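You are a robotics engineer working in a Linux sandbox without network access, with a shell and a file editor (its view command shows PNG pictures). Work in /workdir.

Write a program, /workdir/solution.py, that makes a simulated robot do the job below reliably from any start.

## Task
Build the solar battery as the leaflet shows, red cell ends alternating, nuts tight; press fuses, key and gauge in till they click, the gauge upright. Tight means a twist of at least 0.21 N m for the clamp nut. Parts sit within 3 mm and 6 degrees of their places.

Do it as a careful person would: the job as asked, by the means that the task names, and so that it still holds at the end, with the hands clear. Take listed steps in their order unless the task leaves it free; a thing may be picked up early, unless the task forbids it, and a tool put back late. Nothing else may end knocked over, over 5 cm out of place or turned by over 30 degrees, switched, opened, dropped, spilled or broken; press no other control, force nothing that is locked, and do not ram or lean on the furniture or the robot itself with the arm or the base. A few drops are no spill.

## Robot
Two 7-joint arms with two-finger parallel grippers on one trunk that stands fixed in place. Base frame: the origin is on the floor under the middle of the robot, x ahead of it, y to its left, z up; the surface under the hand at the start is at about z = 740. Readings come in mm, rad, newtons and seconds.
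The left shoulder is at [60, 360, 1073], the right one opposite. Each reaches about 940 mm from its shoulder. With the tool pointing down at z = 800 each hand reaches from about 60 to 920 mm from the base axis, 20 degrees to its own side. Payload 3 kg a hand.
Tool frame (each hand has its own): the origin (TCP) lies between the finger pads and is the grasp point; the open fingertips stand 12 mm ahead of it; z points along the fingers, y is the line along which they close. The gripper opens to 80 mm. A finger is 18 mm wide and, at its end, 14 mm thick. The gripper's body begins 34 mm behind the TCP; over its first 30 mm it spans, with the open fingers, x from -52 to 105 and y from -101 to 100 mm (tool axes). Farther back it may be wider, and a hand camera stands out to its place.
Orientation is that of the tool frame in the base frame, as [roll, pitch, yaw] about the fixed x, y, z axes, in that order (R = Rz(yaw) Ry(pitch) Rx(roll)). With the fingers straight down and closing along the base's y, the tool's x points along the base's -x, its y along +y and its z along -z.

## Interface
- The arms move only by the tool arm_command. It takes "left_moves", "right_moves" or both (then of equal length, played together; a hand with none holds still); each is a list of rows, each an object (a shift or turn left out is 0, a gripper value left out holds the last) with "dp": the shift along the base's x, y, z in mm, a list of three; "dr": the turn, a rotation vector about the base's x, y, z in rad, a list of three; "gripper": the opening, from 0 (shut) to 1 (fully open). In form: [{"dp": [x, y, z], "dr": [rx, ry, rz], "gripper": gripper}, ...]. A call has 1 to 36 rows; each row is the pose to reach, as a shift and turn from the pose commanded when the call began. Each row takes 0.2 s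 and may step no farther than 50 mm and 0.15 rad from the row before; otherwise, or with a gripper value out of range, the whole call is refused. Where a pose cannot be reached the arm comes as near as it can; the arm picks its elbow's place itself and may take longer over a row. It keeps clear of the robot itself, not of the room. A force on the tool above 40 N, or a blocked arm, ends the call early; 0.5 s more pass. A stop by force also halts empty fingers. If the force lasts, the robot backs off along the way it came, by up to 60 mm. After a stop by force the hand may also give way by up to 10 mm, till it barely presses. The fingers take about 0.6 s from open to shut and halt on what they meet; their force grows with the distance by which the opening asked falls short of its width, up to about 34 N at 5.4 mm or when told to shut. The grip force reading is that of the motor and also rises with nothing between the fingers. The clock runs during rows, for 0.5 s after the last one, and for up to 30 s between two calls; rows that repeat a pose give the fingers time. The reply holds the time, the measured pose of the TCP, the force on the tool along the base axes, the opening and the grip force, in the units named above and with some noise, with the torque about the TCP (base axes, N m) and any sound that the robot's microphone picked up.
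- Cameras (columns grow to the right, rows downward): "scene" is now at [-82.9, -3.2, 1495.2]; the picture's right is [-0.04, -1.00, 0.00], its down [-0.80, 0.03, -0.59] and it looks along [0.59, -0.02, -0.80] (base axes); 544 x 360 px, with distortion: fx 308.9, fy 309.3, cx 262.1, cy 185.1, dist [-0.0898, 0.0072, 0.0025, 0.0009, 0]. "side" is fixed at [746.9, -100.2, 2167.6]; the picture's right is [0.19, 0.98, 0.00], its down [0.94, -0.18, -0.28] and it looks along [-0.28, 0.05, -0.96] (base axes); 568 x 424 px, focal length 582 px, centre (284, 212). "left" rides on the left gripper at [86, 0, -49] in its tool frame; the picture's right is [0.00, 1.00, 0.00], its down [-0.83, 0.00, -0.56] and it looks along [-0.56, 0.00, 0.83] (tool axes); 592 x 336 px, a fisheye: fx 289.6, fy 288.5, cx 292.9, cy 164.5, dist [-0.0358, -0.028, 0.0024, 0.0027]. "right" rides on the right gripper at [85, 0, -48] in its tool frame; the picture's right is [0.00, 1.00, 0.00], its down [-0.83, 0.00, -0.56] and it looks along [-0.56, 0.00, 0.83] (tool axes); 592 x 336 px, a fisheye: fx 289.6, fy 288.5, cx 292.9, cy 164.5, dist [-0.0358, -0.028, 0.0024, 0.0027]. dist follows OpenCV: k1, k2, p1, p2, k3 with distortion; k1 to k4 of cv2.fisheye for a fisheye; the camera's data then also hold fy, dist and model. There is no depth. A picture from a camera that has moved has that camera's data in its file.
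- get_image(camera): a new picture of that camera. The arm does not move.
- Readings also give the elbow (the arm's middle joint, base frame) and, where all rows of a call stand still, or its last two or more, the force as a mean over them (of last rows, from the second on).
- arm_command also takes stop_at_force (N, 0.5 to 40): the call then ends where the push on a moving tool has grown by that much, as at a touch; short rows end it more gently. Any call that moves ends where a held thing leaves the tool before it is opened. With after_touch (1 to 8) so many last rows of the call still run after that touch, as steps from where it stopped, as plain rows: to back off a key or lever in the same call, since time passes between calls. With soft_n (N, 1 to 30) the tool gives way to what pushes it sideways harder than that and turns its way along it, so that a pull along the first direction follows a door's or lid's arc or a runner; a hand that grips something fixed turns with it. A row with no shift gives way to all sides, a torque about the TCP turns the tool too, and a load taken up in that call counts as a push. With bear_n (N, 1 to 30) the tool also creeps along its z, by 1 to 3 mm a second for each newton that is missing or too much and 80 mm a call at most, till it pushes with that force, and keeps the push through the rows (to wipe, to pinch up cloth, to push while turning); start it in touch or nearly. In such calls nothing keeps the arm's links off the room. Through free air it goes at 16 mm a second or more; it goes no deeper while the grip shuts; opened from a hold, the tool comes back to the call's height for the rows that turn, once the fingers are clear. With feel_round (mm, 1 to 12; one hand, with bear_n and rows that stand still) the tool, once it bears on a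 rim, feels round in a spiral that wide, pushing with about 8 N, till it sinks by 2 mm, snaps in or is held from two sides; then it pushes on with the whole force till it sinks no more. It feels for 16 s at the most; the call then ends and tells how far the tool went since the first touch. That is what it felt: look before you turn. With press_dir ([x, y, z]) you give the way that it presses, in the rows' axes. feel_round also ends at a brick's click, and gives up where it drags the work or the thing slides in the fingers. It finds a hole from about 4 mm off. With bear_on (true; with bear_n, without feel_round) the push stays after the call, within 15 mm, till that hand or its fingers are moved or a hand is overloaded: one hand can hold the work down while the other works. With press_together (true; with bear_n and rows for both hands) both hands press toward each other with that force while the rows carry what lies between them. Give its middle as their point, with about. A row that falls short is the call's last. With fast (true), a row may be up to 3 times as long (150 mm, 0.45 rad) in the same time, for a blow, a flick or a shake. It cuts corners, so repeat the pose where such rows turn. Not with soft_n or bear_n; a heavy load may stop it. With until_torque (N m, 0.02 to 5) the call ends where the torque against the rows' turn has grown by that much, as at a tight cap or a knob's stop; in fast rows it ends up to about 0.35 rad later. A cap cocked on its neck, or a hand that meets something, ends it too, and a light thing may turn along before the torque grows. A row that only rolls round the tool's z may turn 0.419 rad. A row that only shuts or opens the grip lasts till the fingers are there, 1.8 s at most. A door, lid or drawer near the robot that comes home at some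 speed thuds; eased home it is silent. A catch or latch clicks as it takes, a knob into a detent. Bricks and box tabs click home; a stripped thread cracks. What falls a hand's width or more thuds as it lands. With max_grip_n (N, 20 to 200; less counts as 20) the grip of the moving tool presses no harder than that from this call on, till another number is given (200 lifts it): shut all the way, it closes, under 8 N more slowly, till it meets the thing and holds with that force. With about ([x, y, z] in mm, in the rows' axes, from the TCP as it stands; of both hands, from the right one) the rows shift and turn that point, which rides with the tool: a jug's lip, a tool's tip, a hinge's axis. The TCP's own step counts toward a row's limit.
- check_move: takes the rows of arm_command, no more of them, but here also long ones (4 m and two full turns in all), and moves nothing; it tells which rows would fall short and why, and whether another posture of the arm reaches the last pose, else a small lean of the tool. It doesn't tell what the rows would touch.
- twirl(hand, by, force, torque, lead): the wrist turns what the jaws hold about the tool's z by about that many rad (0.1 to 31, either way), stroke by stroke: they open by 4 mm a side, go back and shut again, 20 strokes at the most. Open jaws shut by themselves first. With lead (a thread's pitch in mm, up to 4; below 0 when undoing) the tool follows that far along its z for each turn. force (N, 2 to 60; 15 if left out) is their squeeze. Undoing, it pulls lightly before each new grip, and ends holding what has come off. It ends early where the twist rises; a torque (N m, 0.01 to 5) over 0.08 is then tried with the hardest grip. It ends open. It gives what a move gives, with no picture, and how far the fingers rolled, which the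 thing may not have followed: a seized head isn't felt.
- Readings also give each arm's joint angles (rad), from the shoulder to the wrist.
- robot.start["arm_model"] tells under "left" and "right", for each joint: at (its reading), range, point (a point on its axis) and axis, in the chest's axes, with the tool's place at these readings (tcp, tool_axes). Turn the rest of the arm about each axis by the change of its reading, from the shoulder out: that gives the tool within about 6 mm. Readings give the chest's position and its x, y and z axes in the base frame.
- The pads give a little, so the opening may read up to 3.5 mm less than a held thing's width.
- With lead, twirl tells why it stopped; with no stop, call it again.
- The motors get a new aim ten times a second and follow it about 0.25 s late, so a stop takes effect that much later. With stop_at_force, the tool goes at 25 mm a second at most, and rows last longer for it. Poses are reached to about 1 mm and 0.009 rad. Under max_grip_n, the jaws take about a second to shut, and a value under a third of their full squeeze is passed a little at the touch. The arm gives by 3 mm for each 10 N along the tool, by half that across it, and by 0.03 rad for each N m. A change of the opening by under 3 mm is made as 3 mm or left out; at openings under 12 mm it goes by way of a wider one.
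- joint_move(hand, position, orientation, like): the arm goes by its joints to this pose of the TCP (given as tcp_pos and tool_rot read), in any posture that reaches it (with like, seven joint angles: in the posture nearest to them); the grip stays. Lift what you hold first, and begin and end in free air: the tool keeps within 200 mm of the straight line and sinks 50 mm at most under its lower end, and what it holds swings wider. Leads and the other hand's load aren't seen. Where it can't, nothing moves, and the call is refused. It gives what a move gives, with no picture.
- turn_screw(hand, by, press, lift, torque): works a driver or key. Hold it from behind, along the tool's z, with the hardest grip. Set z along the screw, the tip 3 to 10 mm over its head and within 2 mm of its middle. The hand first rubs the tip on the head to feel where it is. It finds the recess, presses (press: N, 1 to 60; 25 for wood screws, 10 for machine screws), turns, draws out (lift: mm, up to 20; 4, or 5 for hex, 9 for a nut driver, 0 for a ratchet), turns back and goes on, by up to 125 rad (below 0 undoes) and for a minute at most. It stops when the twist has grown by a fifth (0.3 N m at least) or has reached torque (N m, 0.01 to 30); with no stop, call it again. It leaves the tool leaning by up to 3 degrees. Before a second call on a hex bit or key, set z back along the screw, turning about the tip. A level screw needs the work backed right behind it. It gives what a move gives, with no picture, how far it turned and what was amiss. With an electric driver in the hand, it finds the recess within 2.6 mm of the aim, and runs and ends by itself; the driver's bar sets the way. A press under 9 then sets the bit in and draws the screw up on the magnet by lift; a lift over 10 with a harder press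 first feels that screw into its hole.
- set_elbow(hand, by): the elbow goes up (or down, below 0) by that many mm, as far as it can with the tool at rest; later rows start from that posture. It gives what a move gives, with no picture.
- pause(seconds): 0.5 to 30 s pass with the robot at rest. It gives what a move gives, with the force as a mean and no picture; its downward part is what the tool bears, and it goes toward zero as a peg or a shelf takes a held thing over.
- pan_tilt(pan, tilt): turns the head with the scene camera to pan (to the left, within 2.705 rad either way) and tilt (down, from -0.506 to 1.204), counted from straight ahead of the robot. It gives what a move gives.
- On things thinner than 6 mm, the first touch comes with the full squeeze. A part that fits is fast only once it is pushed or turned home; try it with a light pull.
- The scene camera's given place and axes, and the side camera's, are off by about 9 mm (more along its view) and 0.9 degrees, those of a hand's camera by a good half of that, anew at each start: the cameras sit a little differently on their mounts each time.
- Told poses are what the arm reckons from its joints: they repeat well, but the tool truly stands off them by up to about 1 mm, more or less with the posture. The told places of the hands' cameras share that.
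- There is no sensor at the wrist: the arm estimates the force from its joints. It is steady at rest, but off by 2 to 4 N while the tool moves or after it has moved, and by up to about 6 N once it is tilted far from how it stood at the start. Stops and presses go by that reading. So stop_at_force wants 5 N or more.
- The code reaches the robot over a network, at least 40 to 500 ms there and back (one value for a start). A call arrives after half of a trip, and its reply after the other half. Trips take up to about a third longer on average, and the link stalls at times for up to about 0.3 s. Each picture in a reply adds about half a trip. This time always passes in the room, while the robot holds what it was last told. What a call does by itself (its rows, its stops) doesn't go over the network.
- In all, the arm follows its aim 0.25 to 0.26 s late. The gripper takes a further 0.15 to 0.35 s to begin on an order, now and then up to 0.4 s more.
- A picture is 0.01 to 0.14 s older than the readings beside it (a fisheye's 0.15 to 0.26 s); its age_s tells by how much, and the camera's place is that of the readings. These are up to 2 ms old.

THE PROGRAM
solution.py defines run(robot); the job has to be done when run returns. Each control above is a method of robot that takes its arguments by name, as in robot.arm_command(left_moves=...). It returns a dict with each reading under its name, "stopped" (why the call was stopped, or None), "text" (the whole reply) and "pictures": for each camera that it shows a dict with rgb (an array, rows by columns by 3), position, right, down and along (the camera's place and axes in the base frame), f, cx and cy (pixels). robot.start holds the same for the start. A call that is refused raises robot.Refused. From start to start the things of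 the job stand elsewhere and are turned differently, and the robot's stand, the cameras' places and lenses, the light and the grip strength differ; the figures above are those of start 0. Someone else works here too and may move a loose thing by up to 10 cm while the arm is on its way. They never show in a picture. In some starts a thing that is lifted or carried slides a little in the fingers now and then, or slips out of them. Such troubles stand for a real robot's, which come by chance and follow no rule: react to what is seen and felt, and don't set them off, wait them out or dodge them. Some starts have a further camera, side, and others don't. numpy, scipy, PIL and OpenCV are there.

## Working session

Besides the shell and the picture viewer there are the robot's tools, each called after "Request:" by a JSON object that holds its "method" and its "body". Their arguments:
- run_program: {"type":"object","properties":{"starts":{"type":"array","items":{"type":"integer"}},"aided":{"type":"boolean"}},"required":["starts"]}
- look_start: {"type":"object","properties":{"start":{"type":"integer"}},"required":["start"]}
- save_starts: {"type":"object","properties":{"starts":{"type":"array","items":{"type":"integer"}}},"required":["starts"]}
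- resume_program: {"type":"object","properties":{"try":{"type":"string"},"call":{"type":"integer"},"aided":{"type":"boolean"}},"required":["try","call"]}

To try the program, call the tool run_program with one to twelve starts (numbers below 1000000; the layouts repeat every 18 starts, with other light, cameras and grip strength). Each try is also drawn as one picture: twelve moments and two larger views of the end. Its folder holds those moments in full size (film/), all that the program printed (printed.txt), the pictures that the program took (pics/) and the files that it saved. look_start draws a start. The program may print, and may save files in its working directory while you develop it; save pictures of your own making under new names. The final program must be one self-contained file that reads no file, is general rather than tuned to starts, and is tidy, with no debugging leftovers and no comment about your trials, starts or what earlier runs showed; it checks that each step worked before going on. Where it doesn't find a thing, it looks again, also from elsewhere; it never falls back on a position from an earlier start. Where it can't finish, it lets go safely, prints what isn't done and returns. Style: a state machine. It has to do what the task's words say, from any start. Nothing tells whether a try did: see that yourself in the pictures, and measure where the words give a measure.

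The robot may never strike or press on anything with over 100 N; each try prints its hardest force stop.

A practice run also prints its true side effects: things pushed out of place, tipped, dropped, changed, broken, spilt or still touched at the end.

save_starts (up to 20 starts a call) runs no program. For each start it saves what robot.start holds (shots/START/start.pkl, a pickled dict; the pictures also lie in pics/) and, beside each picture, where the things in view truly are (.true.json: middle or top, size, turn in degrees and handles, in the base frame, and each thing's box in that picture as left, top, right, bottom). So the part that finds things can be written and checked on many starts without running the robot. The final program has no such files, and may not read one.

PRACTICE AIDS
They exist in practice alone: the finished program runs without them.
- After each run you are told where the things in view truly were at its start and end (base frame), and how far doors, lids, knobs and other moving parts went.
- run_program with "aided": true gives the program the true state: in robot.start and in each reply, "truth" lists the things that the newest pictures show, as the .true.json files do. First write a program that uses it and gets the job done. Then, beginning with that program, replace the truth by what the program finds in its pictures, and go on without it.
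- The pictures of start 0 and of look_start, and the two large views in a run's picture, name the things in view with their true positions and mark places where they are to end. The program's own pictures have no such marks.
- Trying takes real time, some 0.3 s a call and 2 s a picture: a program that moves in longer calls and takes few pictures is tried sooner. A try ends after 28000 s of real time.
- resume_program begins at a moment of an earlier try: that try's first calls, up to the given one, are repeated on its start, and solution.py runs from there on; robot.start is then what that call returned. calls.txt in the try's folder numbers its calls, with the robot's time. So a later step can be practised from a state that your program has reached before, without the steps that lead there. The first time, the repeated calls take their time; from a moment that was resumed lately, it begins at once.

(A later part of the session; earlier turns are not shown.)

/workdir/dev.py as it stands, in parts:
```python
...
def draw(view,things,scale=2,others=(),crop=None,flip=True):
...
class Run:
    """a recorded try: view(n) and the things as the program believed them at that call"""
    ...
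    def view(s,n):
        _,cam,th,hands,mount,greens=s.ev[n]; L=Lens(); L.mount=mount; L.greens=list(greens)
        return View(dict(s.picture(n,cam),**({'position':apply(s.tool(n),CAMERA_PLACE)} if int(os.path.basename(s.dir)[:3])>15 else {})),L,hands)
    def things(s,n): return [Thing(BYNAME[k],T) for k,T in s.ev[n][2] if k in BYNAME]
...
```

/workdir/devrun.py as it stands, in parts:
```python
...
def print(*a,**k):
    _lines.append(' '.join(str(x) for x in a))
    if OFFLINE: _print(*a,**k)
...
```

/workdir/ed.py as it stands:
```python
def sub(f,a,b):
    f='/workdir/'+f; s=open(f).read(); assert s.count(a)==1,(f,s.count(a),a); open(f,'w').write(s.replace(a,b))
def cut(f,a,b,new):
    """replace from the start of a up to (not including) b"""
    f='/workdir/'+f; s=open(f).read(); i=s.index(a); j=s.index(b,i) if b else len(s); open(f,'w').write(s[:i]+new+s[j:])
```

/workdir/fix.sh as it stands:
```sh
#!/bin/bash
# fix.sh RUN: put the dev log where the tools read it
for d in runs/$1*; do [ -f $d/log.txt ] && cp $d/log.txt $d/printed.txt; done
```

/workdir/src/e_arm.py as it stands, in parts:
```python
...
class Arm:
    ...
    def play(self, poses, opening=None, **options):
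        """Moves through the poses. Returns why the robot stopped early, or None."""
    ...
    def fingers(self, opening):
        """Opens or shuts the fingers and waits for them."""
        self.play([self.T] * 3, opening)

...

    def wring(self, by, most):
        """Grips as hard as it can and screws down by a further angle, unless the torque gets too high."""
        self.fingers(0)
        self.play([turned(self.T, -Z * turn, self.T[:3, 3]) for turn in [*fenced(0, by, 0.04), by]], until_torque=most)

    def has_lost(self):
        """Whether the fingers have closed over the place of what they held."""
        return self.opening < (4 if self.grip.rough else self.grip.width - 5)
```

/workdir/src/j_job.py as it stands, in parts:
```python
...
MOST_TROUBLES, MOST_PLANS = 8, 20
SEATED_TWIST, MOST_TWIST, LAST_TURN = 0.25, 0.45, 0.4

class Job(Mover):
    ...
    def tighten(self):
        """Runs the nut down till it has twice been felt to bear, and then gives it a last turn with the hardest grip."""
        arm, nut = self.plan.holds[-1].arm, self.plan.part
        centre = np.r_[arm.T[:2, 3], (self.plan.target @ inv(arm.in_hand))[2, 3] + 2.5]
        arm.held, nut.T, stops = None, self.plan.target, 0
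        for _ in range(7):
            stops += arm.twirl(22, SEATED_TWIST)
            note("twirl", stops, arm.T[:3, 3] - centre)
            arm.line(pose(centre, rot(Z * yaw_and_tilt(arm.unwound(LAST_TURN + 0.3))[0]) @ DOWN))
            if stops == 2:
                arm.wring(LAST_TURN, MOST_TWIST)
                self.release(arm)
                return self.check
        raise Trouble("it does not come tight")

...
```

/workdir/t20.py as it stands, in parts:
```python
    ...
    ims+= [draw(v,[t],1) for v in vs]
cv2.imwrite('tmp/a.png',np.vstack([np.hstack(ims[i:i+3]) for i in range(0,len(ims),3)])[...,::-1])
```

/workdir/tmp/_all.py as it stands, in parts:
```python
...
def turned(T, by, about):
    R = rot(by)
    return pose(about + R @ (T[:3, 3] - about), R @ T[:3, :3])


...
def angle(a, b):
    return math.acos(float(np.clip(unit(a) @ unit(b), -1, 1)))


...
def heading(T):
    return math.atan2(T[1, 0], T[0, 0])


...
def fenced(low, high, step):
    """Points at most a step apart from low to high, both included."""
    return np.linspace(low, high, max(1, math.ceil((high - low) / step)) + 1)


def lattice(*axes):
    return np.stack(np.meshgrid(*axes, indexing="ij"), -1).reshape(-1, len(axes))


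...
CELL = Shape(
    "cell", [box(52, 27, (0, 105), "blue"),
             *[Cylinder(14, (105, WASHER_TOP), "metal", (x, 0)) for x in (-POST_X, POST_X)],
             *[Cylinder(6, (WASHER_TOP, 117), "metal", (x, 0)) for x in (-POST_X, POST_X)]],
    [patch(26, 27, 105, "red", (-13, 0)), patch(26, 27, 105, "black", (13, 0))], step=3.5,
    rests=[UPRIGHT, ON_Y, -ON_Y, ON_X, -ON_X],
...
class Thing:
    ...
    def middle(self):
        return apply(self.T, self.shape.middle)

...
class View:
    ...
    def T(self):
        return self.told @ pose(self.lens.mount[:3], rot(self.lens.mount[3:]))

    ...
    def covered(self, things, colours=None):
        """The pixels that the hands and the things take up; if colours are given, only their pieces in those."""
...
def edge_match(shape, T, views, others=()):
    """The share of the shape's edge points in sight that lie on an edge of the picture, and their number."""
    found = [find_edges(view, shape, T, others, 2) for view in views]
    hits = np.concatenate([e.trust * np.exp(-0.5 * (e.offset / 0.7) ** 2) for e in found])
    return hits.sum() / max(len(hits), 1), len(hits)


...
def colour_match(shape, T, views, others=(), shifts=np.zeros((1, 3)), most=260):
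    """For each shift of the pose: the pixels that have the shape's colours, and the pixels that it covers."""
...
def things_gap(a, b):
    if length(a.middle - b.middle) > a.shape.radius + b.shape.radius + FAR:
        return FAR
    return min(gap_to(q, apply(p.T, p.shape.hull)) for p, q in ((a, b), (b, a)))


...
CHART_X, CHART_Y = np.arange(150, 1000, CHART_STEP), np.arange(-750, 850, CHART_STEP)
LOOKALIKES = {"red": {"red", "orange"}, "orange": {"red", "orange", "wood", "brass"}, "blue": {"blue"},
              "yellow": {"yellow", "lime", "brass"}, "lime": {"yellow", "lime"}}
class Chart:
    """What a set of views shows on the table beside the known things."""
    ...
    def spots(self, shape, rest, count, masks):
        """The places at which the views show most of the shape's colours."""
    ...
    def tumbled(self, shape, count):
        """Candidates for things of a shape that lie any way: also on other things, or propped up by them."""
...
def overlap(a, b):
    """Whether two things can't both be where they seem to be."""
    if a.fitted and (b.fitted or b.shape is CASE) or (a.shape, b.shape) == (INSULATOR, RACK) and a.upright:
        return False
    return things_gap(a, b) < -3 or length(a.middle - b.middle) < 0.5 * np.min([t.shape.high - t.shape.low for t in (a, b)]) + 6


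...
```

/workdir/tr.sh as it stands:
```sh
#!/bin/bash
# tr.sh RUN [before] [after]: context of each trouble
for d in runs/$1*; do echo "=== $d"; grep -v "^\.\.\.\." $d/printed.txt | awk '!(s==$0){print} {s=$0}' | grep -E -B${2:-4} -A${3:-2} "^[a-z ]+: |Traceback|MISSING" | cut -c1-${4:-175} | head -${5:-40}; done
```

Request:
{"method": "run_program", "body": {"starts": [37,38,41,42,43,44,45,46,48,49,50,53], "aided": true}}

```text
start 37: the program ran to its end; ended at 1359 s after 599 calls; force stops 0; side effects: none; picture: runs/017_start37/film.png
truly, at the start (base frame, mm): battery cell middle [580.0, 462.0, 798.0], turned -173.0 degrees; battery cell middle [707.0, 40.0, 798.0], turned 35.0 degrees; battery cell middle [603.0, 231.0, 798.0], turned 110.0 degrees; battery cell middle [692.0, 377.0, 798.0], turned 169.0 degrees; insulating plate middle [492.0, 329.0, 782.0], turned -99.0 degrees; copper link middle [463.0, -299.0, 749.0], turned -16.0 degrees; insulating plate middle [485.0, 285.0, 782.0], turned -99.0 degrees; copper link middle [487.0, -216.0, 749.0], turned 105.0 degrees; insulating plate middle [478.0, 240.0, 782.0], turned -99.0 degrees; copper link middle [801.0, -392.0, 749.0], turned -69.0 degrees; red terminal middle [441.0, -174.0, 761.0], turned 112.0 degrees; black terminal middle [710.0, -196.0, 761.0], turned -13.0 degrees; pressure plate middle [410.0, 54.0, 746.0], turned 88.0 degrees; clamp nut middle [651.0, -493.0, 748.0], turned -6.0 degrees; clamp nut middle [389.0, -209.0, 748.0], turned -116.0 degrees; red fuse middle [492.0, -478.0, 744.0], turned -127.0 degrees
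truly, at the end (base frame, mm): battery cell middle [619.0, 22.0, 806.0], turned 89.0 degrees; battery cell middle [619.0, 66.0, 806.0], turned -91.0 degrees; battery cell middle [618.0, -66.0, 806.0], turned 89.0 degrees; battery cell middle [618.0, -23.0, 806.0], turned -91.0 degrees; insulating plate middle [620.0, 43.0, 785.0], turned 89.0 degrees; copper link middle [605.0, 0.0, 865.0], turned 90.0 degrees; insulating plate middle [619.0, -1.0, 785.0], turned -91.0 degrees; copper link middle [635.0, 43.0, 865.0], turned 90.0 degrees; insulating plate middle [619.0, -45.0, 785.0], turned 90.0 degrees; copper link middle [634.0, -46.0, 865.0], turned -91.0 degrees; red terminal middle [605.0, 65.0, 877.0], turned 112.0 degrees; black terminal middle [604.0, -66.0, 877.0], turned -13.0 degrees; pressure plate middle [619.0, -1.0, 881.0], turned -91.0 degrees; clamp nut middle [618.0, -111.0, 896.0], turned -35.0 degrees; clamp nut middle [620.0, 109.0, 896.0], turned -139.0 degrees; red fuse middle [540.0, 97.0, 777.0], turned 90.0 degrees
the battery is built
calls 599 cpu 78 done 20 troubles []

start 38: the program ran to its end; ended at 1393 s after 629 calls; force stops 0; side effects: none; picture: runs/017_start38/film.png
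truly, at the start (base frame, mm): battery cell middle [639.0, 82.0, 798.0], turned -1.0 degrees; battery cell middle [574.0, 182.0, 798.0], turned -26.0 degrees; battery cell middle [440.0, 351.0, 798.0], turned 146.0 degrees; battery cell middle [735.0, 227.0, 798.0], turned -138.0 degrees; insulating plate middle [352.0, 229.0, 782.0], turned -79.0 degrees; copper link middle [430.0, -448.0, 749.0], turned -174.0 degrees; insulating plate middle [361.0, 185.0, 782.0], turned -79.0 degrees; copper link middle [527.0, -235.0, 749.0], turned -87.0 degrees; insulating plate middle [369.0, 140.0, 782.0], turned -79.0 degrees; copper link middle [451.0, -242.0, 749.0], turned -136.0 degrees; red terminal middle [479.0, -322.0, 761.0], turned 85.0 degrees; black terminal middle [322.0, -272.0, 761.0], turned -145.0 degrees; pressure plate middle [371.0, -43.0, 746.0], turned -97.0 degrees; clamp nut middle [367.0, -201.0, 748.0], turned 0.0 degrees; clamp nut middle [373.0, -286.0, 748.0], turned -170.0 degrees; red fuse middle [327.0, -126.0, 751.0], turned -97.0 degrees
truly, at the end (base frame, mm): battery cell middle [570.0, -116.0, 806.0], turned 90.0 degrees; battery cell middle [569.0, 17.0, 806.0], turned -90.0 degrees; battery cell middle [569.0, -27.0, 806.0], turned 90.0 degrees; battery cell middle [569.0, -72.0, 806.0], turned -90.0 degrees; insulating plate middle [570.0, -93.0, 785.0], turned 90.0 degrees; copper link middle [584.0, -93.0, 865.0], turned -90.0 degrees; insulating plate middle [570.0, -50.0, 785.0], turned -90.0 degrees; copper link middle [584.0, -6.0, 865.0], turned -90.0 degrees; insulating plate middle [569.0, -6.0, 785.0], turned -90.0 degrees; copper link middle [554.0, -49.0, 865.0], turned -90.0 degrees; red terminal middle [554.0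, 18.0, 877.0], turned 84.0 degrees; black terminal middle [556.0, -116.0, 877.0], turned -24.0 degrees; pressure plate middle [570.0, -50.0, 881.0], turned -89.0 degrees; clamp nut middle [570.0, 60.0, 896.0], turned -27.0 degrees; clamp nut middle [570.0, -160.0, 896.0], turned -51.0 degrees; red fuse middle [490.0, 49.0, 777.0], turned -90.0 degrees
nut: there is no way to the nut
the battery is built
calls 629 cpu 87 done 20 troubles [('nut', 1)]

start 41: the program ran to its end; ended at 1111 s after 580 calls; force stops 0; side effects: none; picture: runs/017_start41/film.png
truly, at the start (base frame, mm): battery cell middle [566.0, 379.0, 798.0], turned -122.0 degrees; battery cell middle [358.0, 354.0, 798.0], turned 60.0 degrees; battery cell middle [723.0, 554.0, 798.0], turned -124.0 degrees; battery cell middle [502.0, 548.0, 798.0], turned -58.0 degrees; insulating plate middle [449.0, 448.0, 782.0], turned -81.0 degrees; copper link middle [445.0, -217.0, 749.0], turned 111.0 degrees; insulating plate middle [455.0, 404.0, 782.0], turned -81.0 degrees; copper link middle [516.0, -324.0, 749.0], turned 128.0 degrees; insulating plate middle [462.0, 359.0, 782.0], turned -81.0 degrees; copper link middle [516.0, -133.0, 749.0], turned -130.0 degrees; red terminal middle [640.0, 103.0, 761.0], turned -24.0 degrees; black terminal middle [528.0, -70.0, 761.0], turned -39.0 degrees; pressure plate middle [361.0, 139.0, 746.0], turned -102.0 degrees; clamp nut middle [333.0, -139.0, 748.0], turned -84.0 degrees; clamp nut middle [672.0, -201.0, 748.0], turned -23.0 degrees; red fuse middle [460.0, -65.0, 744.0], turned -31.0 degrees
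truly, at the end (base frame, mm): battery cell middle [527.0, 339.0, 753.0], turned -146.0 degrees; battery cell middle [358.0, 354.0, 798.0], turned 60.0 degrees; battery cell middle [723.0, 554.0, 798.0], turned -124.0 degrees; battery cell middle [502.0, 548.0, 798.0], turned -58.0 degrees; insulating plate middle [570.0, 150.0, 785.0], turned -90.0 degrees; copper link middle [445.0, -217.0, 749.0], turned 111.0 degrees; insulating plate middle [570.0, 193.0, 785.0], turned 90.0 degrees; copper link middle [516.0, -324.0, 749.0], turned 128.0 degrees; insulating plate middle [570.0, 106.0, 785.0], turned -90.0 degrees; copper link middle [516.0, -133.0, 749.0], turned -130.0 degrees; red terminal middle [640.0, 103.0, 761.0], turned -24.0 degrees; black terminal middle [528.0, -70.0, 761.0], turned -39.0 degrees; pressure plate middle [361.0, 139.0, 746.0], turned -102.0 degrees; clamp nut middle [333.0, -139.0, 748.0], turned -84.0 degrees; clamp nut middle [672.0, -201.0, 748.0], turned -23.0 degrees; red fuse middle [490.0, 247.0, 777.0], turned -90.0 degrees
cell: it is nowhere to be seen
cell: it is nowhere to be seen
cell: it is nowhere to be seen
cell: it is nowhere to be seen
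cell: it is nowhere to be seen
cell: it is nowhere to be seen
not done: cell, cell, cell, cell, link, link, link, red terminal, black terminal, pressure plate, nut, nut
calls 580 cpu 242 done 8 troubles [('cell', 8)]

start 42: the program ran to its end; ended at 1515 s after 642 calls; force stops 0; side effects: none; picture: runs/017_start42/film.png
truly, at the start (base frame, mm): battery cell middle [651.0, 71.0, 798.0], turned -156.0 degrees; battery cell middle [437.0, 364.0, 798.0], turned 81.0 degrees; battery cell middle [405.0, 275.0, 798.0], turned 102.0 degrees; battery cell middle [623.0, 389.0, 798.0], turned 168.0 degrees; insulating plate middle [606.0, 290.0, 782.0], turned -112.0 degrees; copper link middle [354.0, -357.0, 749.0], turned 179.0 degrees; insulating plate middle [589.0, 248.0, 782.0], turned -112.0 degrees; copper link middle [523.0, -262.0, 749.0], turned 23.0 degrees; insulating plate middle [572.0, 207.0, 782.0], turned -112.0 degrees; copper link middle [792.0, -249.0, 749.0], turned -177.0 degrees; red terminal middle [580.0, -417.0, 761.0], turned 65.0 degrees; black terminal middle [456.0, -358.0, 761.0], turned -145.0 degrees; pressure plate middle [388.0, 42.0, 746.0], turned -95.0 degrees; clamp nut middle [372.0, -300.0, 748.0], turned 51.0 degrees; clamp nut middle [714.0, -432.0, 748.0], turned -66.0 degrees; red fuse middle [522.0, -355.0, 744.0], turned 69.0 degrees
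truly, at the end (base frame, mm): battery cell middle [568.0, 66.0, 806.0], turned -90.0 degrees; battery cell middle [569.0, -22.0, 806.0], turned -90.0 degrees; battery cell middle [569.0, -66.0, 806.0], turned 89.0 degrees; battery cell middle [569.0, 22.0, 806.0], turned 89.0 degrees; insulating plate middle [569.0, -44.0, 785.0], turned 90.0 degrees; copper link middle [555.0, 1.0, 865.0], turned -90.0 degrees; insulating plate middle [568.0, 44.0, 785.0], turned -90.0 degrees; copper link middle [585.0, 45.0, 865.0], turned 91.0 degrees; insulating plate middle [568.0, 0.0, 785.0], turned -90.0 degrees; copper link middle [585.0, -44.0, 865.0], turned -90.0 degrees; red terminal middle [554.0, 67.0, 877.0], turned 65.0 degrees; black terminal middle [554.0, -66.0, 877.0], turned -146.0 degrees; pressure plate middle [569.0, 0.0, 881.0], turned -90.0 degrees; clamp nut middle [568.0, -110.0, 896.0], turned 17.0 degrees; clamp nut middle [569.0, 110.0, 896.0], turned -91.0 degrees; red fuse middle [489.0, 98.0, 777.0], turned 90.0 degrees
nut: the nut is not where it was
the battery is built
calls 642 cpu 88 done 20 troubles [('nut', 1)]

start 43: the program ran to its end; ended at 1552 s after 629 calls; force stops 0; side effects: none; picture: runs/017_start43/film.png
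truly, at the start (base frame, mm): battery cell middle [623.0, 106.0, 798.0], turned 167.0 degrees; battery cell middle [298.0, 224.0, 798.0], turned -26.0 degrees; battery cell middle [461.0, 492.0, 798.0], turned -63.0 degrees; battery cell middle [509.0, 204.0, 798.0], turned -51.0 degrees; insulating plate middle [393.0, 286.0, 782.0], turned -85.0 degrees; copper link middle [672.0, -250.0, 749.0], turned 61.0 degrees; insulating plate middle [397.0, 241.0, 782.0], turned -85.0 degrees; copper link middle [447.0, -199.0, 749.0], turned -28.0 degrees; insulating plate middle [402.0, 196.0, 782.0], turned -85.0 degrees; copper link middle [488.0, -266.0, 749.0], turned 59.0 degrees; red terminal middle [626.0, -208.0, 761.0], turned -93.0 degrees; black terminal middle [357.0, -294.0, 761.0], turned 37.0 degrees; pressure plate middle [285.0, 35.0, 746.0], turned -90.0 degrees; clamp nut middle [402.0, -351.0, 748.0], turned -158.0 degrees; clamp nut middle [462.0, -408.0, 748.0], turned 114.0 degrees; red fuse middle [307.0, -143.0, 744.0], turned -88.0 degrees
truly, at the end (base frame, mm): battery cell middle [520.0, 21.0, 806.0], turned 90.0 degrees; battery cell middle [520.0, -67.0, 806.0], turned 90.0 degrees; battery cell middle [520.0, -22.0, 806.0], turned -90.0 degrees; battery cell middle [520.0, 66.0, 806.0], turned -90.0 degrees; insulating plate middle [520.0, 0.0, 785.0], turned 90.0 degrees; copper link middle [535.0, -44.0, 865.0], turned 90.0 degrees; insulating plate middle [520.0, 44.0, 785.0], turned 90.0 degrees; copper link middle [505.0, 0.0, 865.0], turned -90.0 degrees; insulating plate middle [520.0, -44.0, 785.0], turned -90.0 degrees; copper link middle [536.0, 44.0, 865.0], turned 90.0 degrees; red terminal middle [506.0, 67.0, 877.0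], turned -93.0 degrees; black terminal middle [506.0, -67.0, 877.0], turned -174.0 degrees; pressure plate middle [520.0, -1.0, 881.0], turned -91.0 degrees; clamp nut middle [520.0, -110.0, 896.0], turned 169.0 degrees; clamp nut middle [520.0, 110.0, 896.0], turned 84.0 degrees; red fuse middle [440.0, 98.0, 777.0], turned -90.0 degrees
gauge: the gauge is not where it was
the battery is built
calls 629 cpu 86 done 20 troubles [('gauge', 1)]

start 44: the program ran to its end; ended at 1429 s after 682 calls; force stops 0; side effects: none; picture: runs/017_start44/film.png
truly, at the start (base frame, mm): battery cell middle [679.0, 59.0, 798.0], turned -175.0 degrees; battery cell middle [552.0, 315.0, 798.0], turned 86.0 degrees; battery cell middle [326.0, 391.0, 798.0], turned 67.0 degrees; battery cell middle [638.0, 536.0, 798.0], turned -97.0 degrees; insulating plate middle [416.0, 481.0, 782.0], turned -80.0 degrees; copper link middle [431.0, -67.0, 749.0], turned -107.0 degrees; insulating plate middle [424.0, 437.0, 782.0], turned -80.0 degrees; copper link middle [759.0, -161.0, 749.0], turned 126.0 degrees; insulating plate middle [432.0, 393.0, 782.0], turned -80.0 degrees; copper link middle [388.0, -284.0, 749.0], turned -132.0 degrees; red terminal middle [386.0, -30.0, 761.0], turned 26.0 degrees; black terminal middle [402.0, -212.0, 761.0], turned -10.0 degrees; pressure plate middle [345.0, 186.0, 746.0], turned -93.0 degrees; clamp nut middle [336.0, -33.0, 748.0], turned -94.0 degrees; clamp nut middle [434.0, -359.0, 748.0], turned 120.0 degrees; red fuse middle [449.0, -289.0, 744.0], turned -96.0 degrees
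truly, at the end (base frame, mm): battery cell middle [569.0, 128.0, 806.0], turned -90.0 degrees; battery cell middle [568.0, 171.0, 806.0], turned 90.0 degrees; battery cell middle [570.0, 83.0, 806.0], turned 90.0 degrees; battery cell middle [569.0, 216.0, 806.0], turned -90.0 degrees; insulating plate middle [569.0, 194.0, 785.0], turned -90.0 degrees; copper link middle [584.0, 194.0, 865.0], turned -90.0 degrees; insulating plate middle [568.0, 150.0, 785.0], turned 90.0 degrees; insulating plate middle [569.0, 106.0, 785.0], turned 90.0 degrees; copper link middle [555.0, 150.0, 865.0], turned -89.0 degrees; red terminal middle [555.0, 216.0, 877.0], turned 36.0 degrees; black terminal middle [555.0, 83.0, 877.0], turned -11.0 degrees; pressure plate middle [570.0, 150.0, 881.0], turned -90.0 degrees; clamp nut middle [569.0, 260.0, 896.0], turned -117.0 degrees; clamp nut middle [569.0, 40.0, 896.0], turned 87.0 degrees; red fuse middle [489.0, 248.0, 777.0], turned 90.0 degrees; blue fuse middle [489.0, 201.0, 777.0], turned 90.0 degrees
yellow fuse: the right arm was stopped: stopped in row 8 (right hand): the held thing left the tool; the commanded pose is now the measured one
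yellow fuse: no hand can take it to its place
the battery is built
calls 682 cpu 98 done 20 troubles [('yellow fuse', 2)]

start 45: the program ran to its end; ended at 1716 s after 715 calls; force stops 0; side effects: none; picture: runs/017_start45/film.png
truly, at the start (base frame, mm): battery cell middle [608.0, -76.0, 798.0], turned 9.0 degrees; battery cell middle [336.0, 361.0, 798.0], turned -165.0 degrees; battery cell middle [599.0, 82.0, 798.0], turned -7.0 degrees; battery cell middle [525.0, 212.0, 798.0], turned 170.0 degrees; insulating plate middle [421.0, 342.0, 782.0], turned -84.0 degrees; copper link middle [441.0, -490.0, 749.0], turned -52.0 degrees; insulating plate middle [426.0, 297.0, 782.0], turned -84.0 degrees; copper link middle [426.0, -257.0, 749.0], turned 11.0 degrees; insulating plate middle [431.0, 252.0, 782.0], turned -84.0 degrees; copper link middle [716.0, -266.0, 749.0], turned -172.0 degrees; red terminal middle [356.0, -163.0, 761.0], turned 130.0 degrees; black terminal middle [537.0, -435.0, 761.0], turned -102.0 degrees; pressure plate middle [336.0, 40.0, 746.0], turned 98.0 degrees; clamp nut middle [302.0, -412.0, 748.0], turned -148.0 degrees; clamp nut middle [409.0, -313.0, 748.0], turned -134.0 degrees; red fuse middle [289.0, -194.0, 744.0], turned 144.0 degrees
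truly, at the end (base frame, mm): battery cell middle [519.0, 23.0, 806.0], turned 90.0 degrees; battery cell middle [520.0, -23.0, 806.0], turned -90.0 degrees; battery cell middle [520.0, 66.0, 806.0], turned -90.0 degrees; battery cell middle [520.0, -66.0, 806.0], turned 90.0 degrees; insulating plate middle [520.0, -44.0, 785.0], turned 90.0 degrees; copper link middle [535.0, 45.0, 865.0], turned 90.0 degrees; insulating plate middle [520.0, 44.0, 785.0], turned 90.0 degrees; copper link middle [505.0, 0.0, 865.0], turned 90.0 degrees; insulating plate middle [519.0, 0.0, 785.0], turned 90.0 degrees; copper link middle [535.0, -44.0, 865.0], turned -90.0 degrees; red terminal middle [506.0, 66.0, 877.0], turned 135.0 degrees; black terminal middle [505.0, -66.0, 877.0], turned -102.0 degrees; pressure plate middle [520.0, -1.0, 881.0], turned -91.0 degrees; clamp nut middle [519.0, -110.0, 896.0], turned -26.0 degrees; clamp nut middle [520.0, 110.0, 896.0], turned -156.0 degrees; red fuse middle [440.0, 99.0, 777.0], turned -90.0 degrees
cell: the left arm was stopped: stopped in row 6 (left hand): the held thing left the tool; the commanded pose is now the measured one
cell: it is the wrong way round
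pressure plate: the left arm was stopped: stopped in row 3 (left hand): the held thing left the tool; the commanded pose is now the measured one
the battery is built
calls 715 cpu 118 done 20 troubles [('cell', 1), ('cell', 1), ('pressure plate', 1)]

start 46: the program ran to its end; ended at 1393 s after 625 calls; force stops 0; side effects: none; picture: runs/017_start46/film.png
truly, at the start (base frame, mm): battery cell middle [650.0, 549.0, 798.0], turned -26.0 degrees; battery cell middle [665.0, 361.0, 798.0], turned 132.0 degrees; battery cell middle [723.0, 464.0, 798.0], turned 150.0 degrees; battery cell middle [839.0, 475.0, 798.0], turned -43.0 degrees; insulating plate middle [492.0, 500.0, 782.0], turned -78.0 degrees; copper link middle [508.0, -69.0, 749.0], turned -6.0 degrees; insulating plate middle [502.0, 456.0, 782.0], turned -78.0 degrees; copper link middle [386.0, 15.0, 749.0], turned -117.0 degrees; insulating plate middle [511.0, 412.0, 782.0], turned -78.0 degrees; copper link middle [440.0, -292.0, 749.0], turned 159.0 degrees; red terminal middle [488.0, -174.0, 761.0], turned 116.0 degrees; black terminal middle [740.0, 137.0, 761.0], turned 134.0 degrees; pressure plate middle [401.0, 238.0, 746.0], turned 97.0 degrees; clamp nut middle [581.0, -302.0, 748.0], turned 87.0 degrees; clamp nut middle [835.0, -170.0, 748.0], turned 85.0 degrees; red fuse middle [459.0, -17.0, 744.0], turned 45.0 degrees
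truly, at the end (base frame, mm): battery cell middle [619.0, 216.0, 806.0], turned -90.0 degrees; battery cell middle [620.0, 84.0, 806.0], turned 90.0 degrees; battery cell middle [619.0, 173.0, 806.0], turned 90.0 degrees; battery cell middle [619.0, 128.0, 806.0], turned -91.0 degrees; insulating plate middle [620.0, 106.0, 785.0], turned -90.0 degrees; copper link middle [605.0, 150.0, 865.0], turned -90.0 degrees; insulating plate middle [620.0, 194.0, 785.0], turned 90.0 degrees; copper link middle [634.0, 194.0, 865.0], turned -90.0 degrees; insulating plate middle [620.0, 150.0, 785.0], turned -90.0 degrees; copper link middle [635.0, 106.0, 865.0], turned 90.0 degrees; red terminal middle [605.0, 217.0, 877.0], turned 116.0 degrees; black terminal middle [605.0, 84.0, 877.0], turned 134.0 degrees; pressure plate middle [619.0, 150.0, 881.0], turned -90.0 degrees; clamp nut middle [619.0, 260.0, 896.0], turned 60.0 degrees; clamp nut middle [620.0, 40.0, 896.0], turned 55.0 degrees; red fuse middle [539.0, 248.0, 777.0], turned -90.0 degrees
pressure plate: the left hand met something on its way to the pressure plate
the battery is built
calls 625 cpu 78 done 20 troubles [('pressure plate', 1)]

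start 48: the program ran to its end; ended at 1557 s after 655 calls; force stops 0; side effects: none; picture: runs/017_start48/film.png
truly, at the start (base frame, mm): battery cell middle [634.0, 369.0, 798.0], turned -160.0 degrees; battery cell middle [376.0, 146.0, 798.0], turned 0.0 degrees; battery cell middle [609.0, 156.0, 798.0], turned 7.0 degrees; battery cell middle [614.0, 239.0, 798.0], turned 59.0 degrees; insulating plate middle [467.0, 228.0, 782.0], turned -61.0 degrees; copper link middle [461.0, -295.0, 749.0], turned -97.0 degrees; insulating plate middle [488.0, 189.0, 782.0], turned -61.0 degrees; copper link middle [755.0, -41.0, 749.0], turned 78.0 degrees; insulating plate middle [510.0, 149.0, 782.0], turned -61.0 degrees; copper link middle [531.0, -228.0, 749.0], turned 29.0 degrees; red terminal middle [530.0, -276.0, 761.0], turned -95.0 degrees; black terminal middle [509.0, -508.0, 761.0], turned -67.0 degrees; pressure plate middle [415.0, -89.0, 746.0], turned 83.0 degrees; clamp nut middle [615.0, -461.0, 748.0], turned 99.0 degrees; clamp nut middle [426.0, -439.0, 748.0], turned 164.0 degrees; red fuse middle [518.0, -344.0, 744.0], turned -113.0 degrees
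truly, at the end (base frame, mm): battery cell middle [621.0, -72.0, 806.0], turned -90.0 degrees; battery cell middle [620.0, -28.0, 806.0], turned 90.0 degrees; battery cell middle [620.0, -117.0, 806.0], turned 90.0 degrees; battery cell middle [620.0, 16.0, 806.0], turned -90.0 degrees; insulating plate middle [620.0, -94.0, 785.0], turned -90.0 degrees; copper link middle [606.0, -50.0, 865.0], turned -90.0 degrees; insulating plate middle [620.0, -6.0, 785.0], turned -90.0 degrees; copper link middle [635.0, -95.0, 865.0], turned 90.0 degrees; insulating plate middle [620.0, -50.0, 785.0], turned -90.0 degrees; copper link middle [635.0, -5.0, 865.0], turned 90.0 degrees; red terminal middle [606.0, 16.0, 877.0], turned -96.0 degrees; black terminal middle [605.0, -117.0, 877.0], turned -67.0 degrees; pressure plate middle [620.0, -49.0, 881.0], turned -90.0 degrees; clamp nut middle [620.0, 60.0, 896.0], turned 70.0 degrees; clamp nut middle [620.0, -160.0, 896.0], turned 130.0 degrees; red fuse middle [540.0, 47.0, 777.0], turned -90.0 degrees
cell: the left arm was stopped: stopped in row 5 (left hand): the held thing left the tool; the commanded pose is now the measured one
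the battery is built
calls 655 cpu 87 done 20 troubles [('cell', 1)]

start 49: the program ran to its end; ended at 1545 s after 714 calls; force stops 0; side effects: none; picture: runs/017_start49/film.png
truly, at the start (base frame, mm): battery cell middle [560.0, 222.0, 798.0], turned 113.0 degrees; battery cell middle [376.0, 405.0, 798.0], turned 155.0 degrees; battery cell middle [501.0, 355.0, 798.0], turned 25.0 degrees; battery cell middle [643.0, 363.0, 798.0], turned 105.0 degrees; insulating plate middle [347.0, 311.0, 782.0], turned -66.0 degrees; copper link middle [328.0, -323.0, 749.0], turned -110.0 degrees; insulating plate middle [365.0, 270.0, 782.0], turned -66.0 degrees; copper link middle [267.0, -163.0, 749.0], turned 90.0 degrees; insulating plate middle [384.0, 229.0, 782.0], turned -66.0 degrees; copper link middle [357.0, -234.0, 749.0], turned 62.0 degrees; red terminal middle [695.0, -294.0, 761.0], turned -21.0 degrees; black terminal middle [489.0, -287.0, 761.0], turned 34.0 degrees; pressure plate middle [314.0, 17.0, 746.0], turned -81.0 degrees; clamp nut middle [759.0, -190.0, 748.0], turned -68.0 degrees; clamp nut middle [342.0, -400.0, 748.0], turned 93.0 degrees; red fuse middle [477.0, -186.0, 744.0], turned 90.0 degrees
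truly, at the end (base frame, mm): battery cell middle [519.0, 23.0, 806.0], turned 90.0 degrees; battery cell middle [519.0, -65.0, 806.0], turned 90.0 degrees; battery cell middle [518.0, 67.0, 806.0], turned -90.0 degrees; battery cell middle [518.0, -21.0, 806.0], turned -90.0 degrees; insulating plate middle [519.0, -43.0, 785.0], turned -90.0 degrees; copper link middle [534.0, -43.0, 865.0], turned -90.0 degrees; insulating plate middle [519.0, 1.0, 785.0], turned -90.0 degrees; copper link middle [532.0, 44.0, 865.0], turned 90.0 degrees; insulating plate middle [518.0, 45.0, 785.0], turned -89.0 degrees; copper link middle [504.0, 1.0, 865.0], turned 89.0 degrees; red terminal middle [503.0, 67.0, 877.0], turned -20.0 degrees; black terminal middle [504.0, -65.0, 877.0], turned 34.0 degrees; pressure plate middle [519.0, 0.0, 881.0], turned -90.0 degrees; clamp nut middle [519.0, -109.0, 896.0], turned -99.0 degrees; clamp nut middle [518.0, 111.0, 896.0], turned 71.0 degrees; red fuse middle [438.0, 98.0, 777.0], turned -89.0 degrees
blue fuse: it does not click
the battery is built
calls 714 cpu 86 done 20 troubles [('blue fuse', 1)]

start 50: the program ran to its end; ended at 1716 s after 731 calls; force stops 0; side effects: none; picture: runs/017_start50/film.png
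truly, at the start (base frame, mm): battery cell middle [721.0, 144.0, 798.0], turned -21.0 degrees; battery cell middle [676.0, 328.0, 798.0], turned 146.0 degrees; battery cell middle [751.0, 418.0, 798.0], turned -63.0 degrees; battery cell middle [495.0, 467.0, 798.0], turned 59.0 degrees; insulating plate middle [495.0, 369.0, 782.0], turned -75.0 degrees; copper link middle [572.0, -187.0, 749.0], turned -149.0 degrees; insulating plate middle [507.0, 325.0, 782.0], turned -75.0 degrees; copper link middle [707.0, -317.0, 749.0], turned -26.0 degrees; insulating plate middle [519.0, 282.0, 782.0], turned -75.0 degrees; copper link middle [541.0, -98.0, 749.0], turned 113.0 degrees; red terminal middle [367.0, 98.0, 761.0], turned -91.0 degrees; black terminal middle [379.0, -325.0, 761.0], turned 152.0 degrees; pressure plate middle [427.0, 66.0, 746.0], turned -90.0 degrees; clamp nut middle [567.0, -251.0, 748.0], turned 23.0 degrees; clamp nut middle [470.0, -127.0, 748.0], turned 149.0 degrees; red fuse middle [517.0, -327.0, 744.0], turned 175.0 degrees
truly, at the end (base frame, mm): battery cell middle [618.0, 33.0, 806.0], turned 90.0 degrees; battery cell middle [619.0, 122.0, 806.0], turned 90.0 degrees; battery cell middle [618.0, 78.0, 806.0], turned -91.0 degrees; battery cell middle [619.0, 166.0, 806.0], turned -90.0 degrees; insulating plate middle [618.0, 56.0, 785.0], turned -90.0 degrees; copper link middle [604.0, 101.0, 865.0], turned -90.0 degrees; insulating plate middle [619.0, 144.0, 785.0], turned 90.0 degrees; copper link middle [634.0, 56.0, 865.0], turned 90.0 degrees; insulating plate middle [619.0, 100.0, 785.0], turned -91.0 degrees; red terminal middle [604.0, 166.0, 877.0], turned -91.0 degrees; black terminal middle [604.0,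 33.0, 877.0], turned -29.0 degrees; pressure plate middle [619.0, 99.0, 881.0], turned -90.0 degrees; clamp nut middle [618.0, -10.0, 896.0], turned -9.0 degrees; clamp nut middle [619.0, 210.0, 896.0], turned 125.0 degrees; red fuse middle [539.0, 199.0, 777.0], turned 90.0 degrees; blue fuse middle [539.0, 152.0, 777.0], turned 90.0 degrees
red fuse: the red fuse is not where it was
red fuse: it does not click
the battery is built
calls 731 cpu 99 done 20 troubles [('red fuse', 2)]

start 53: the program ran to its end; ended at 1318 s after 611 calls; force stops 0; side effects: none; picture: runs/017_start53/film.png
truly, at the start (base frame, mm): battery cell middle [566.0, 475.0, 798.0], turned 120.0 degrees; battery cell middle [501.0, 214.0, 798.0], turned 93.0 degrees; battery cell middle [655.0, 265.0, 798.0], turned -125.0 degrees; battery cell middle [529.0, 406.0, 798.0], turned -172.0 degrees; insulating plate middle [358.0, 291.0, 782.0], turned -68.0 degrees; copper link middle [324.0, -292.0, 749.0], turned 98.0 degrees; insulating plate middle [375.0, 249.0, 782.0], turned -68.0 degrees; copper link middle [623.0, 51.0, 749.0], turned -131.0 degrees; insulating plate middle [393.0, 207.0, 782.0], turned -68.0 degrees; copper link middle [632.0, -211.0, 749.0], turned 98.0 degrees; red terminal middle [281.0, -158.0, 761.0], turned -139.0 degrees; black terminal middle [409.0, -364.0, 761.0], turned -15.0 degrees; pressure plate middle [305.0, 8.0, 746.0], turned -84.0 degrees; clamp nut middle [450.0, -448.0, 748.0], turned -8.0 degrees; clamp nut middle [627.0, -338.0, 748.0], turned 158.0 degrees; red fuse middle [318.0, -393.0, 744.0], turned -119.0 degrees
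truly, at the end (base frame, mm): battery cell middle [519.0, -22.0, 806.0], turned -90.0 degrees; battery cell middle [519.0, -67.0, 806.0], turned 90.0 degrees; battery cell middle [520.0, 66.0, 806.0], turned -90.0 degrees; battery cell middle [519.0, 22.0, 806.0], turned 90.0 degrees; insulating plate middle [520.0, 0.0, 785.0], turned -90.0 degrees; copper link middle [505.0, 0.0, 865.0], turned 90.0 degrees; insulating plate middle [520.0, 43.0, 785.0], turned -90.0 degrees; copper link middle [535.0, 44.0, 865.0], turned -90.0 degrees; insulating plate middle [519.0, -45.0, 785.0], turned -91.0 degrees; copper link middle [535.0, -45.0, 865.0], turned 90.0 degrees; red terminal middle [504.0, 66.0, 877.0], turned -139.0 degrees; black terminal middle [505.0, -67.0, 877.0], turned -12.0 degrees; pressure plate middle [520.0, 0.0, 881.0], turned -90.0 degrees; clamp nut middle [519.0, -111.0, 896.0], turned -37.0 degrees; clamp nut middle [520.0, 109.0, 896.0], turned 137.0 degrees; red fuse middle [440.0, 97.0, 777.0], turned 90.0 degrees
gauge: the right arm was stopped: stopped in row 24 (right hand): the held thing left the tool; the commanded pose is now the measured one
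the battery is built
calls 611 cpu 79 done 20 troubles [('gauge', 1)]
```

```bash
cd /workdir && ./fix.sh 017; grep -h "WRING\|crack" runs/017*/printed.txt | cut -c1-120; for d in runs/017_*; do echo -n "$(basename $d): "; grep -h "twirl:" $d/printed.txt | sed -E 's/.*rolled: ([0-9.]+) \| strokes: ([0-9]+)(.*)/\1\/\2\3/; s/ \| stopped: the twist at the wrist rose to the torque asked for/ T/' | tr '\n' ' '; echo; done; ./tr.sh 017_start41 8 4 175 40
```

```text
    WRING grip 26.5 rolled 23 torque 0.24 nut yaw -135.0 -139.0 None
    WRING grip 27.2 rolled 4 torque 0.14 nut yaw -28.0 -31.0 -35.0
    WRING grip 34.9 rolled 7 torque 0.01 nut yaw -22.0 -27.0 None
    WRING grip 35.2 rolled 9 torque -0.03 nut yaw -38.0 -45.0 -51.0
    WRING grip 27.0 rolled 20 torque -0.23 nut yaw -88.0 -91.0 None
    WRING grip 27.5 rolled 23 torque 0.06 nut yaw 18.0 17.0 17.0
    WRING grip 44.7 rolled 12 torque -0.37 nut yaw 95.0 84.0 None
    WRING grip 45.2 rolled 4 torque -0.19 nut yaw -174.0 -179.0 169.0
    WRING grip 36.3 rolled 3 torque -0.06 nut yaw -116.0 -117.0 None
    WRING grip 35.9 rolled 4 torque 0.08 nut yaw 99.0 95.0 87.0
    WRING grip 27.2 rolled 3 torque -0.23 nut yaw -154.0 -157.0 None
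    WRING grip 27.3 rolled 23 torque 0.08 nut yaw -18.0 -26.0 -26.0
    WRING grip 31.7 rolled 7 torque -0.08 nut yaw 65.0 60.0 None
    WRING grip 32.1 rolled 4 torque 0.18 nut yaw 65.0 62.0 55.0
    WRING grip 36.9 rolled 12 torque -0.16 nut yaw 80.0 70.0 None
    WRING grip 37.1 rolled 5 torque -0.04 nut yaw 146.0 141.0 130.0
    WRING grip 35.4 rolled 4 torque -0.15 nut yaw 73.0 70.0 None
    WRING grip 34.8 rolled 11 torque -0.26 nut yaw -90.0 -98.0 -99.0
    WRING grip 31.8 rolled 3 torque -0.39 nut yaw 128.0 125.0 None
    WRING grip 32.3 rolled 2 torque 0.04 nut yaw 2.0 -2.0 -9.0
    WRING grip 36.2 rolled 3 torque -0.28 nut yaw 140.0 137.0 None
    WRING grip 36.0 rolled 6 torque -0.23 nut yaw -29.0 -33.0 -37.0
017_start37: 19.548/7 16.232/6 2.374/3 T 0.035/2 T 17.628/7 16.406/6 7.453/7 T 2.094/4 T 
017_start38: 19.548/7 16.232/6 2.374/3 T 0.017/2 T 16.93/6 16.057/6 4.887/4 T 0.0/2 T 
017_start41: 
017_start42: 17.104/6 16.406/6 5.376/6 T 4.468/4 T 19.199/7 16.057/6 5.288/6 T 6.772/4 T 
017_start43: 17.104/6 16.406/6 4.328/4 T 1.03/2 T 16.93/6 16.057/6 4.887/4 T 0.017/2 T 
017_start44: 19.373/7 16.406/6 2.077/3 T 0.017/2 T 17.279/7 16.406/6 4.346/4 T 0.017/2 T 
017_start45: 17.104/6 16.406/6 4.346/4 T 0.017/2 T 16.93/6 16.057/6 4.887/4 T 0.017/2 T 
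017_start46: 19.722/7 16.406/6 1.641/3 T 0.017/2 T 19.373/7 16.406/6 2.094/3 T 0.0/2 T 
017_start48: 19.199/7 16.406/6 2.321/3 T 0.0/2 T 17.628/7 16.406/6 4.014/4 T 0.035/2 T 
017_start49: 17.104/6 16.406/6 4.346/4 T 0.017/2 T 19.024/7 16.057/6 2.723/3 T 0.017/2 T 
017_start50: 19.373/7 16.406/6 2.094/3 T 0.0/2 T 16.93/6 16.581/6 4.346/4 T 0.384/2 T 
017_start53: 17.104/6 16.406/6 4.346/4 T 0.017/2 T 16.93/6 16.057/6 4.887/4 T 0.035/2 T 
=== runs/017_start41
    case [ 0.23 -0.32  0.14] 0.66 292
    check [-0.04 -0.9  -0.28] [-1.4 -0.2  0.6] 0.85
@328 cell at [566. 381. 798.] left w52 p[ 0.  0. 96.] z[ 0.  0. -1.] to [570. 217. 748.] yaw -1.6 cpu 60
    sight 330 [-0.3 -1.2 -1.3] [-0.3  0.4 -0.3] 0.82 
    sight 332 [-0.1 -0.2  0.4] [-0.2  0.2  0.2] 0.8 
    sight 335 [-0.2 -0.3 -0. ] [ 0.3 -0.2 -0.2] 0.77 
    in hand 337 [-0.2  0.1 -0. ] slid [-0.2 -0.9] 0.1 0.87 0.72 0.1 
      [338] arm_command: stopped in row 5 (left hand): the held thing left the tool
cell: the left arm was stopped: stopped in row 5 (left hand): the held thing left the tool; the commanded pose is now the measured one
    MISSING ['cell']
cell: it is nowhere to be seen
    MISSING ['cell']
cell: it is nowhere to be seen
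    MISSING ['cell']
cell: it is nowhere to be seen
    MISSING ['cell']
cell: it is nowhere to be seen
    MISSING ['cell']
cell: it is nowhere to be seen
    MISSING ['cell']
cell: it is nowhere to be seen
    MISSING ['cell']
cell: it is nowhere to be seen
not done: cell, cell, cell, cell, link, link, link, red terminal, black terminal, pressure plate, nut, nut
calls 580 cpu 242 done 8 troubles [('cell', 8)]
```

```bash
cd /workdir && export OMP_NUM_THREADS=1 OPENBLAS_NUM_THREADS=1 && python3 - <<'E'
from ed import *
sub('src/j_job.py','SEATED_TWIST, MOST_TWIST, LAST_TURN = 0.25, 0.45, 0.4','SEATED_TWIST, LAST_TURN = 0.25, 0.26')
sub('src/j_job.py','arm.wring(LAST_TURN, MOST_TWIST)','arm.wring(LAST_TURN)')
cut('src/e_arm.py','    def wring(','    def has_lost','''    def wring(self, by):
        """Grips as hard as it can and screws down by a further angle."""
        self.fingers(0)
        self.play([turned(self.T, -Z * turn, self.T[:3, 3]) for turn in [*fenced(0, by, 0.04), by]])

''')
E
cat > t21.py <<'E'
from dev import *
R=Run('017_start41'); ns=[n for n in sorted(R.ev) if 338<n][:3]; print(ns)
vs=[R.view(n) for n in ns]; th=R.things(ns[0]); g=lattice(CHART_X,CHART_Y)
ch=Chart(vs,th,np.ones(len(g),bool))
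masks=[~v.covered(th,LOOKALIKES['blue']) for v in vs]
for k,rest in enumerate(CELL.rests): print(k,[p.round() for p in ch.spots(CELL,rest,3,masks)])
f=ch.tumbled(CELL,1)
for t in f[:8]: print(round(t.quality,2),t.middle.round(),t.T[2,:3].round(2),round(np.degrees(heading(t.T))),[(o.shape.name,round(things_gap(t,o),1)) for o in th if overlap(t,o)],np.round(edge_match(CELL,t.T,vs,th),2),np.round(np.divide(*colour_match(CELL,t.T,vs,th)),2))
cv2.imwrite('tmp/a.png',np.vstack([np.hstack([draw(v,x,3,crop=([527,339,753],280)) for v in vs]) for x in ([],[f[0]])])[...,::-1])
E
python3 t21.py
```

```text
[344, 346, 348]
0 [array([535., 355., 817.]), array([520., 320., 817.]), array([925., 395., 817.])]
1 [array([535., 350., 756.])]
2 [array([535., 350., 756.])]
3 [array([520., 320., 771.]), array([535., 395., 771.]), array([780., 265., 771.])]
4 [array([520., 320., 771.]), array([535., 395., 771.]), array([780., 265., 771.])]
0.73 [528. 341. 753.] [0. 1. 0.] -30 [('rack', np.float64(-6.4))] [  0.62 407.  ] [0.97]
0.72 [535. 353. 753.] [ 0. -1.  0.] -30 [('rack', np.float64(-6.5))] [  0.63 397.  ] [0.95]
0.42 [540. 350. 766.] [ 1. -0.  0.] -106 [] [  0.25 431.  ] [0.87]
0.42 [534. 340. 766.] [-1.  0.  0.] -105 [] [  0.25 434.  ] [0.87]
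0.41 [534. 339. 766.] [-1.  0. -0.] 27 [] [  0.24 433.  ] [0.87]
0.34 [535. 338. 766.] [ 1. -0.  0.] 79 [] [  0.17 438.  ] [0.87]
0.29 [523. 344. 798.] [ 0. -0.  1.] -121 [] [  0.17 624.  ] [0.49]
0.26 [517. 337. 799.] [ 0. -0.  1.] 60 [] [  0.15 620.  ] [0.44]
```

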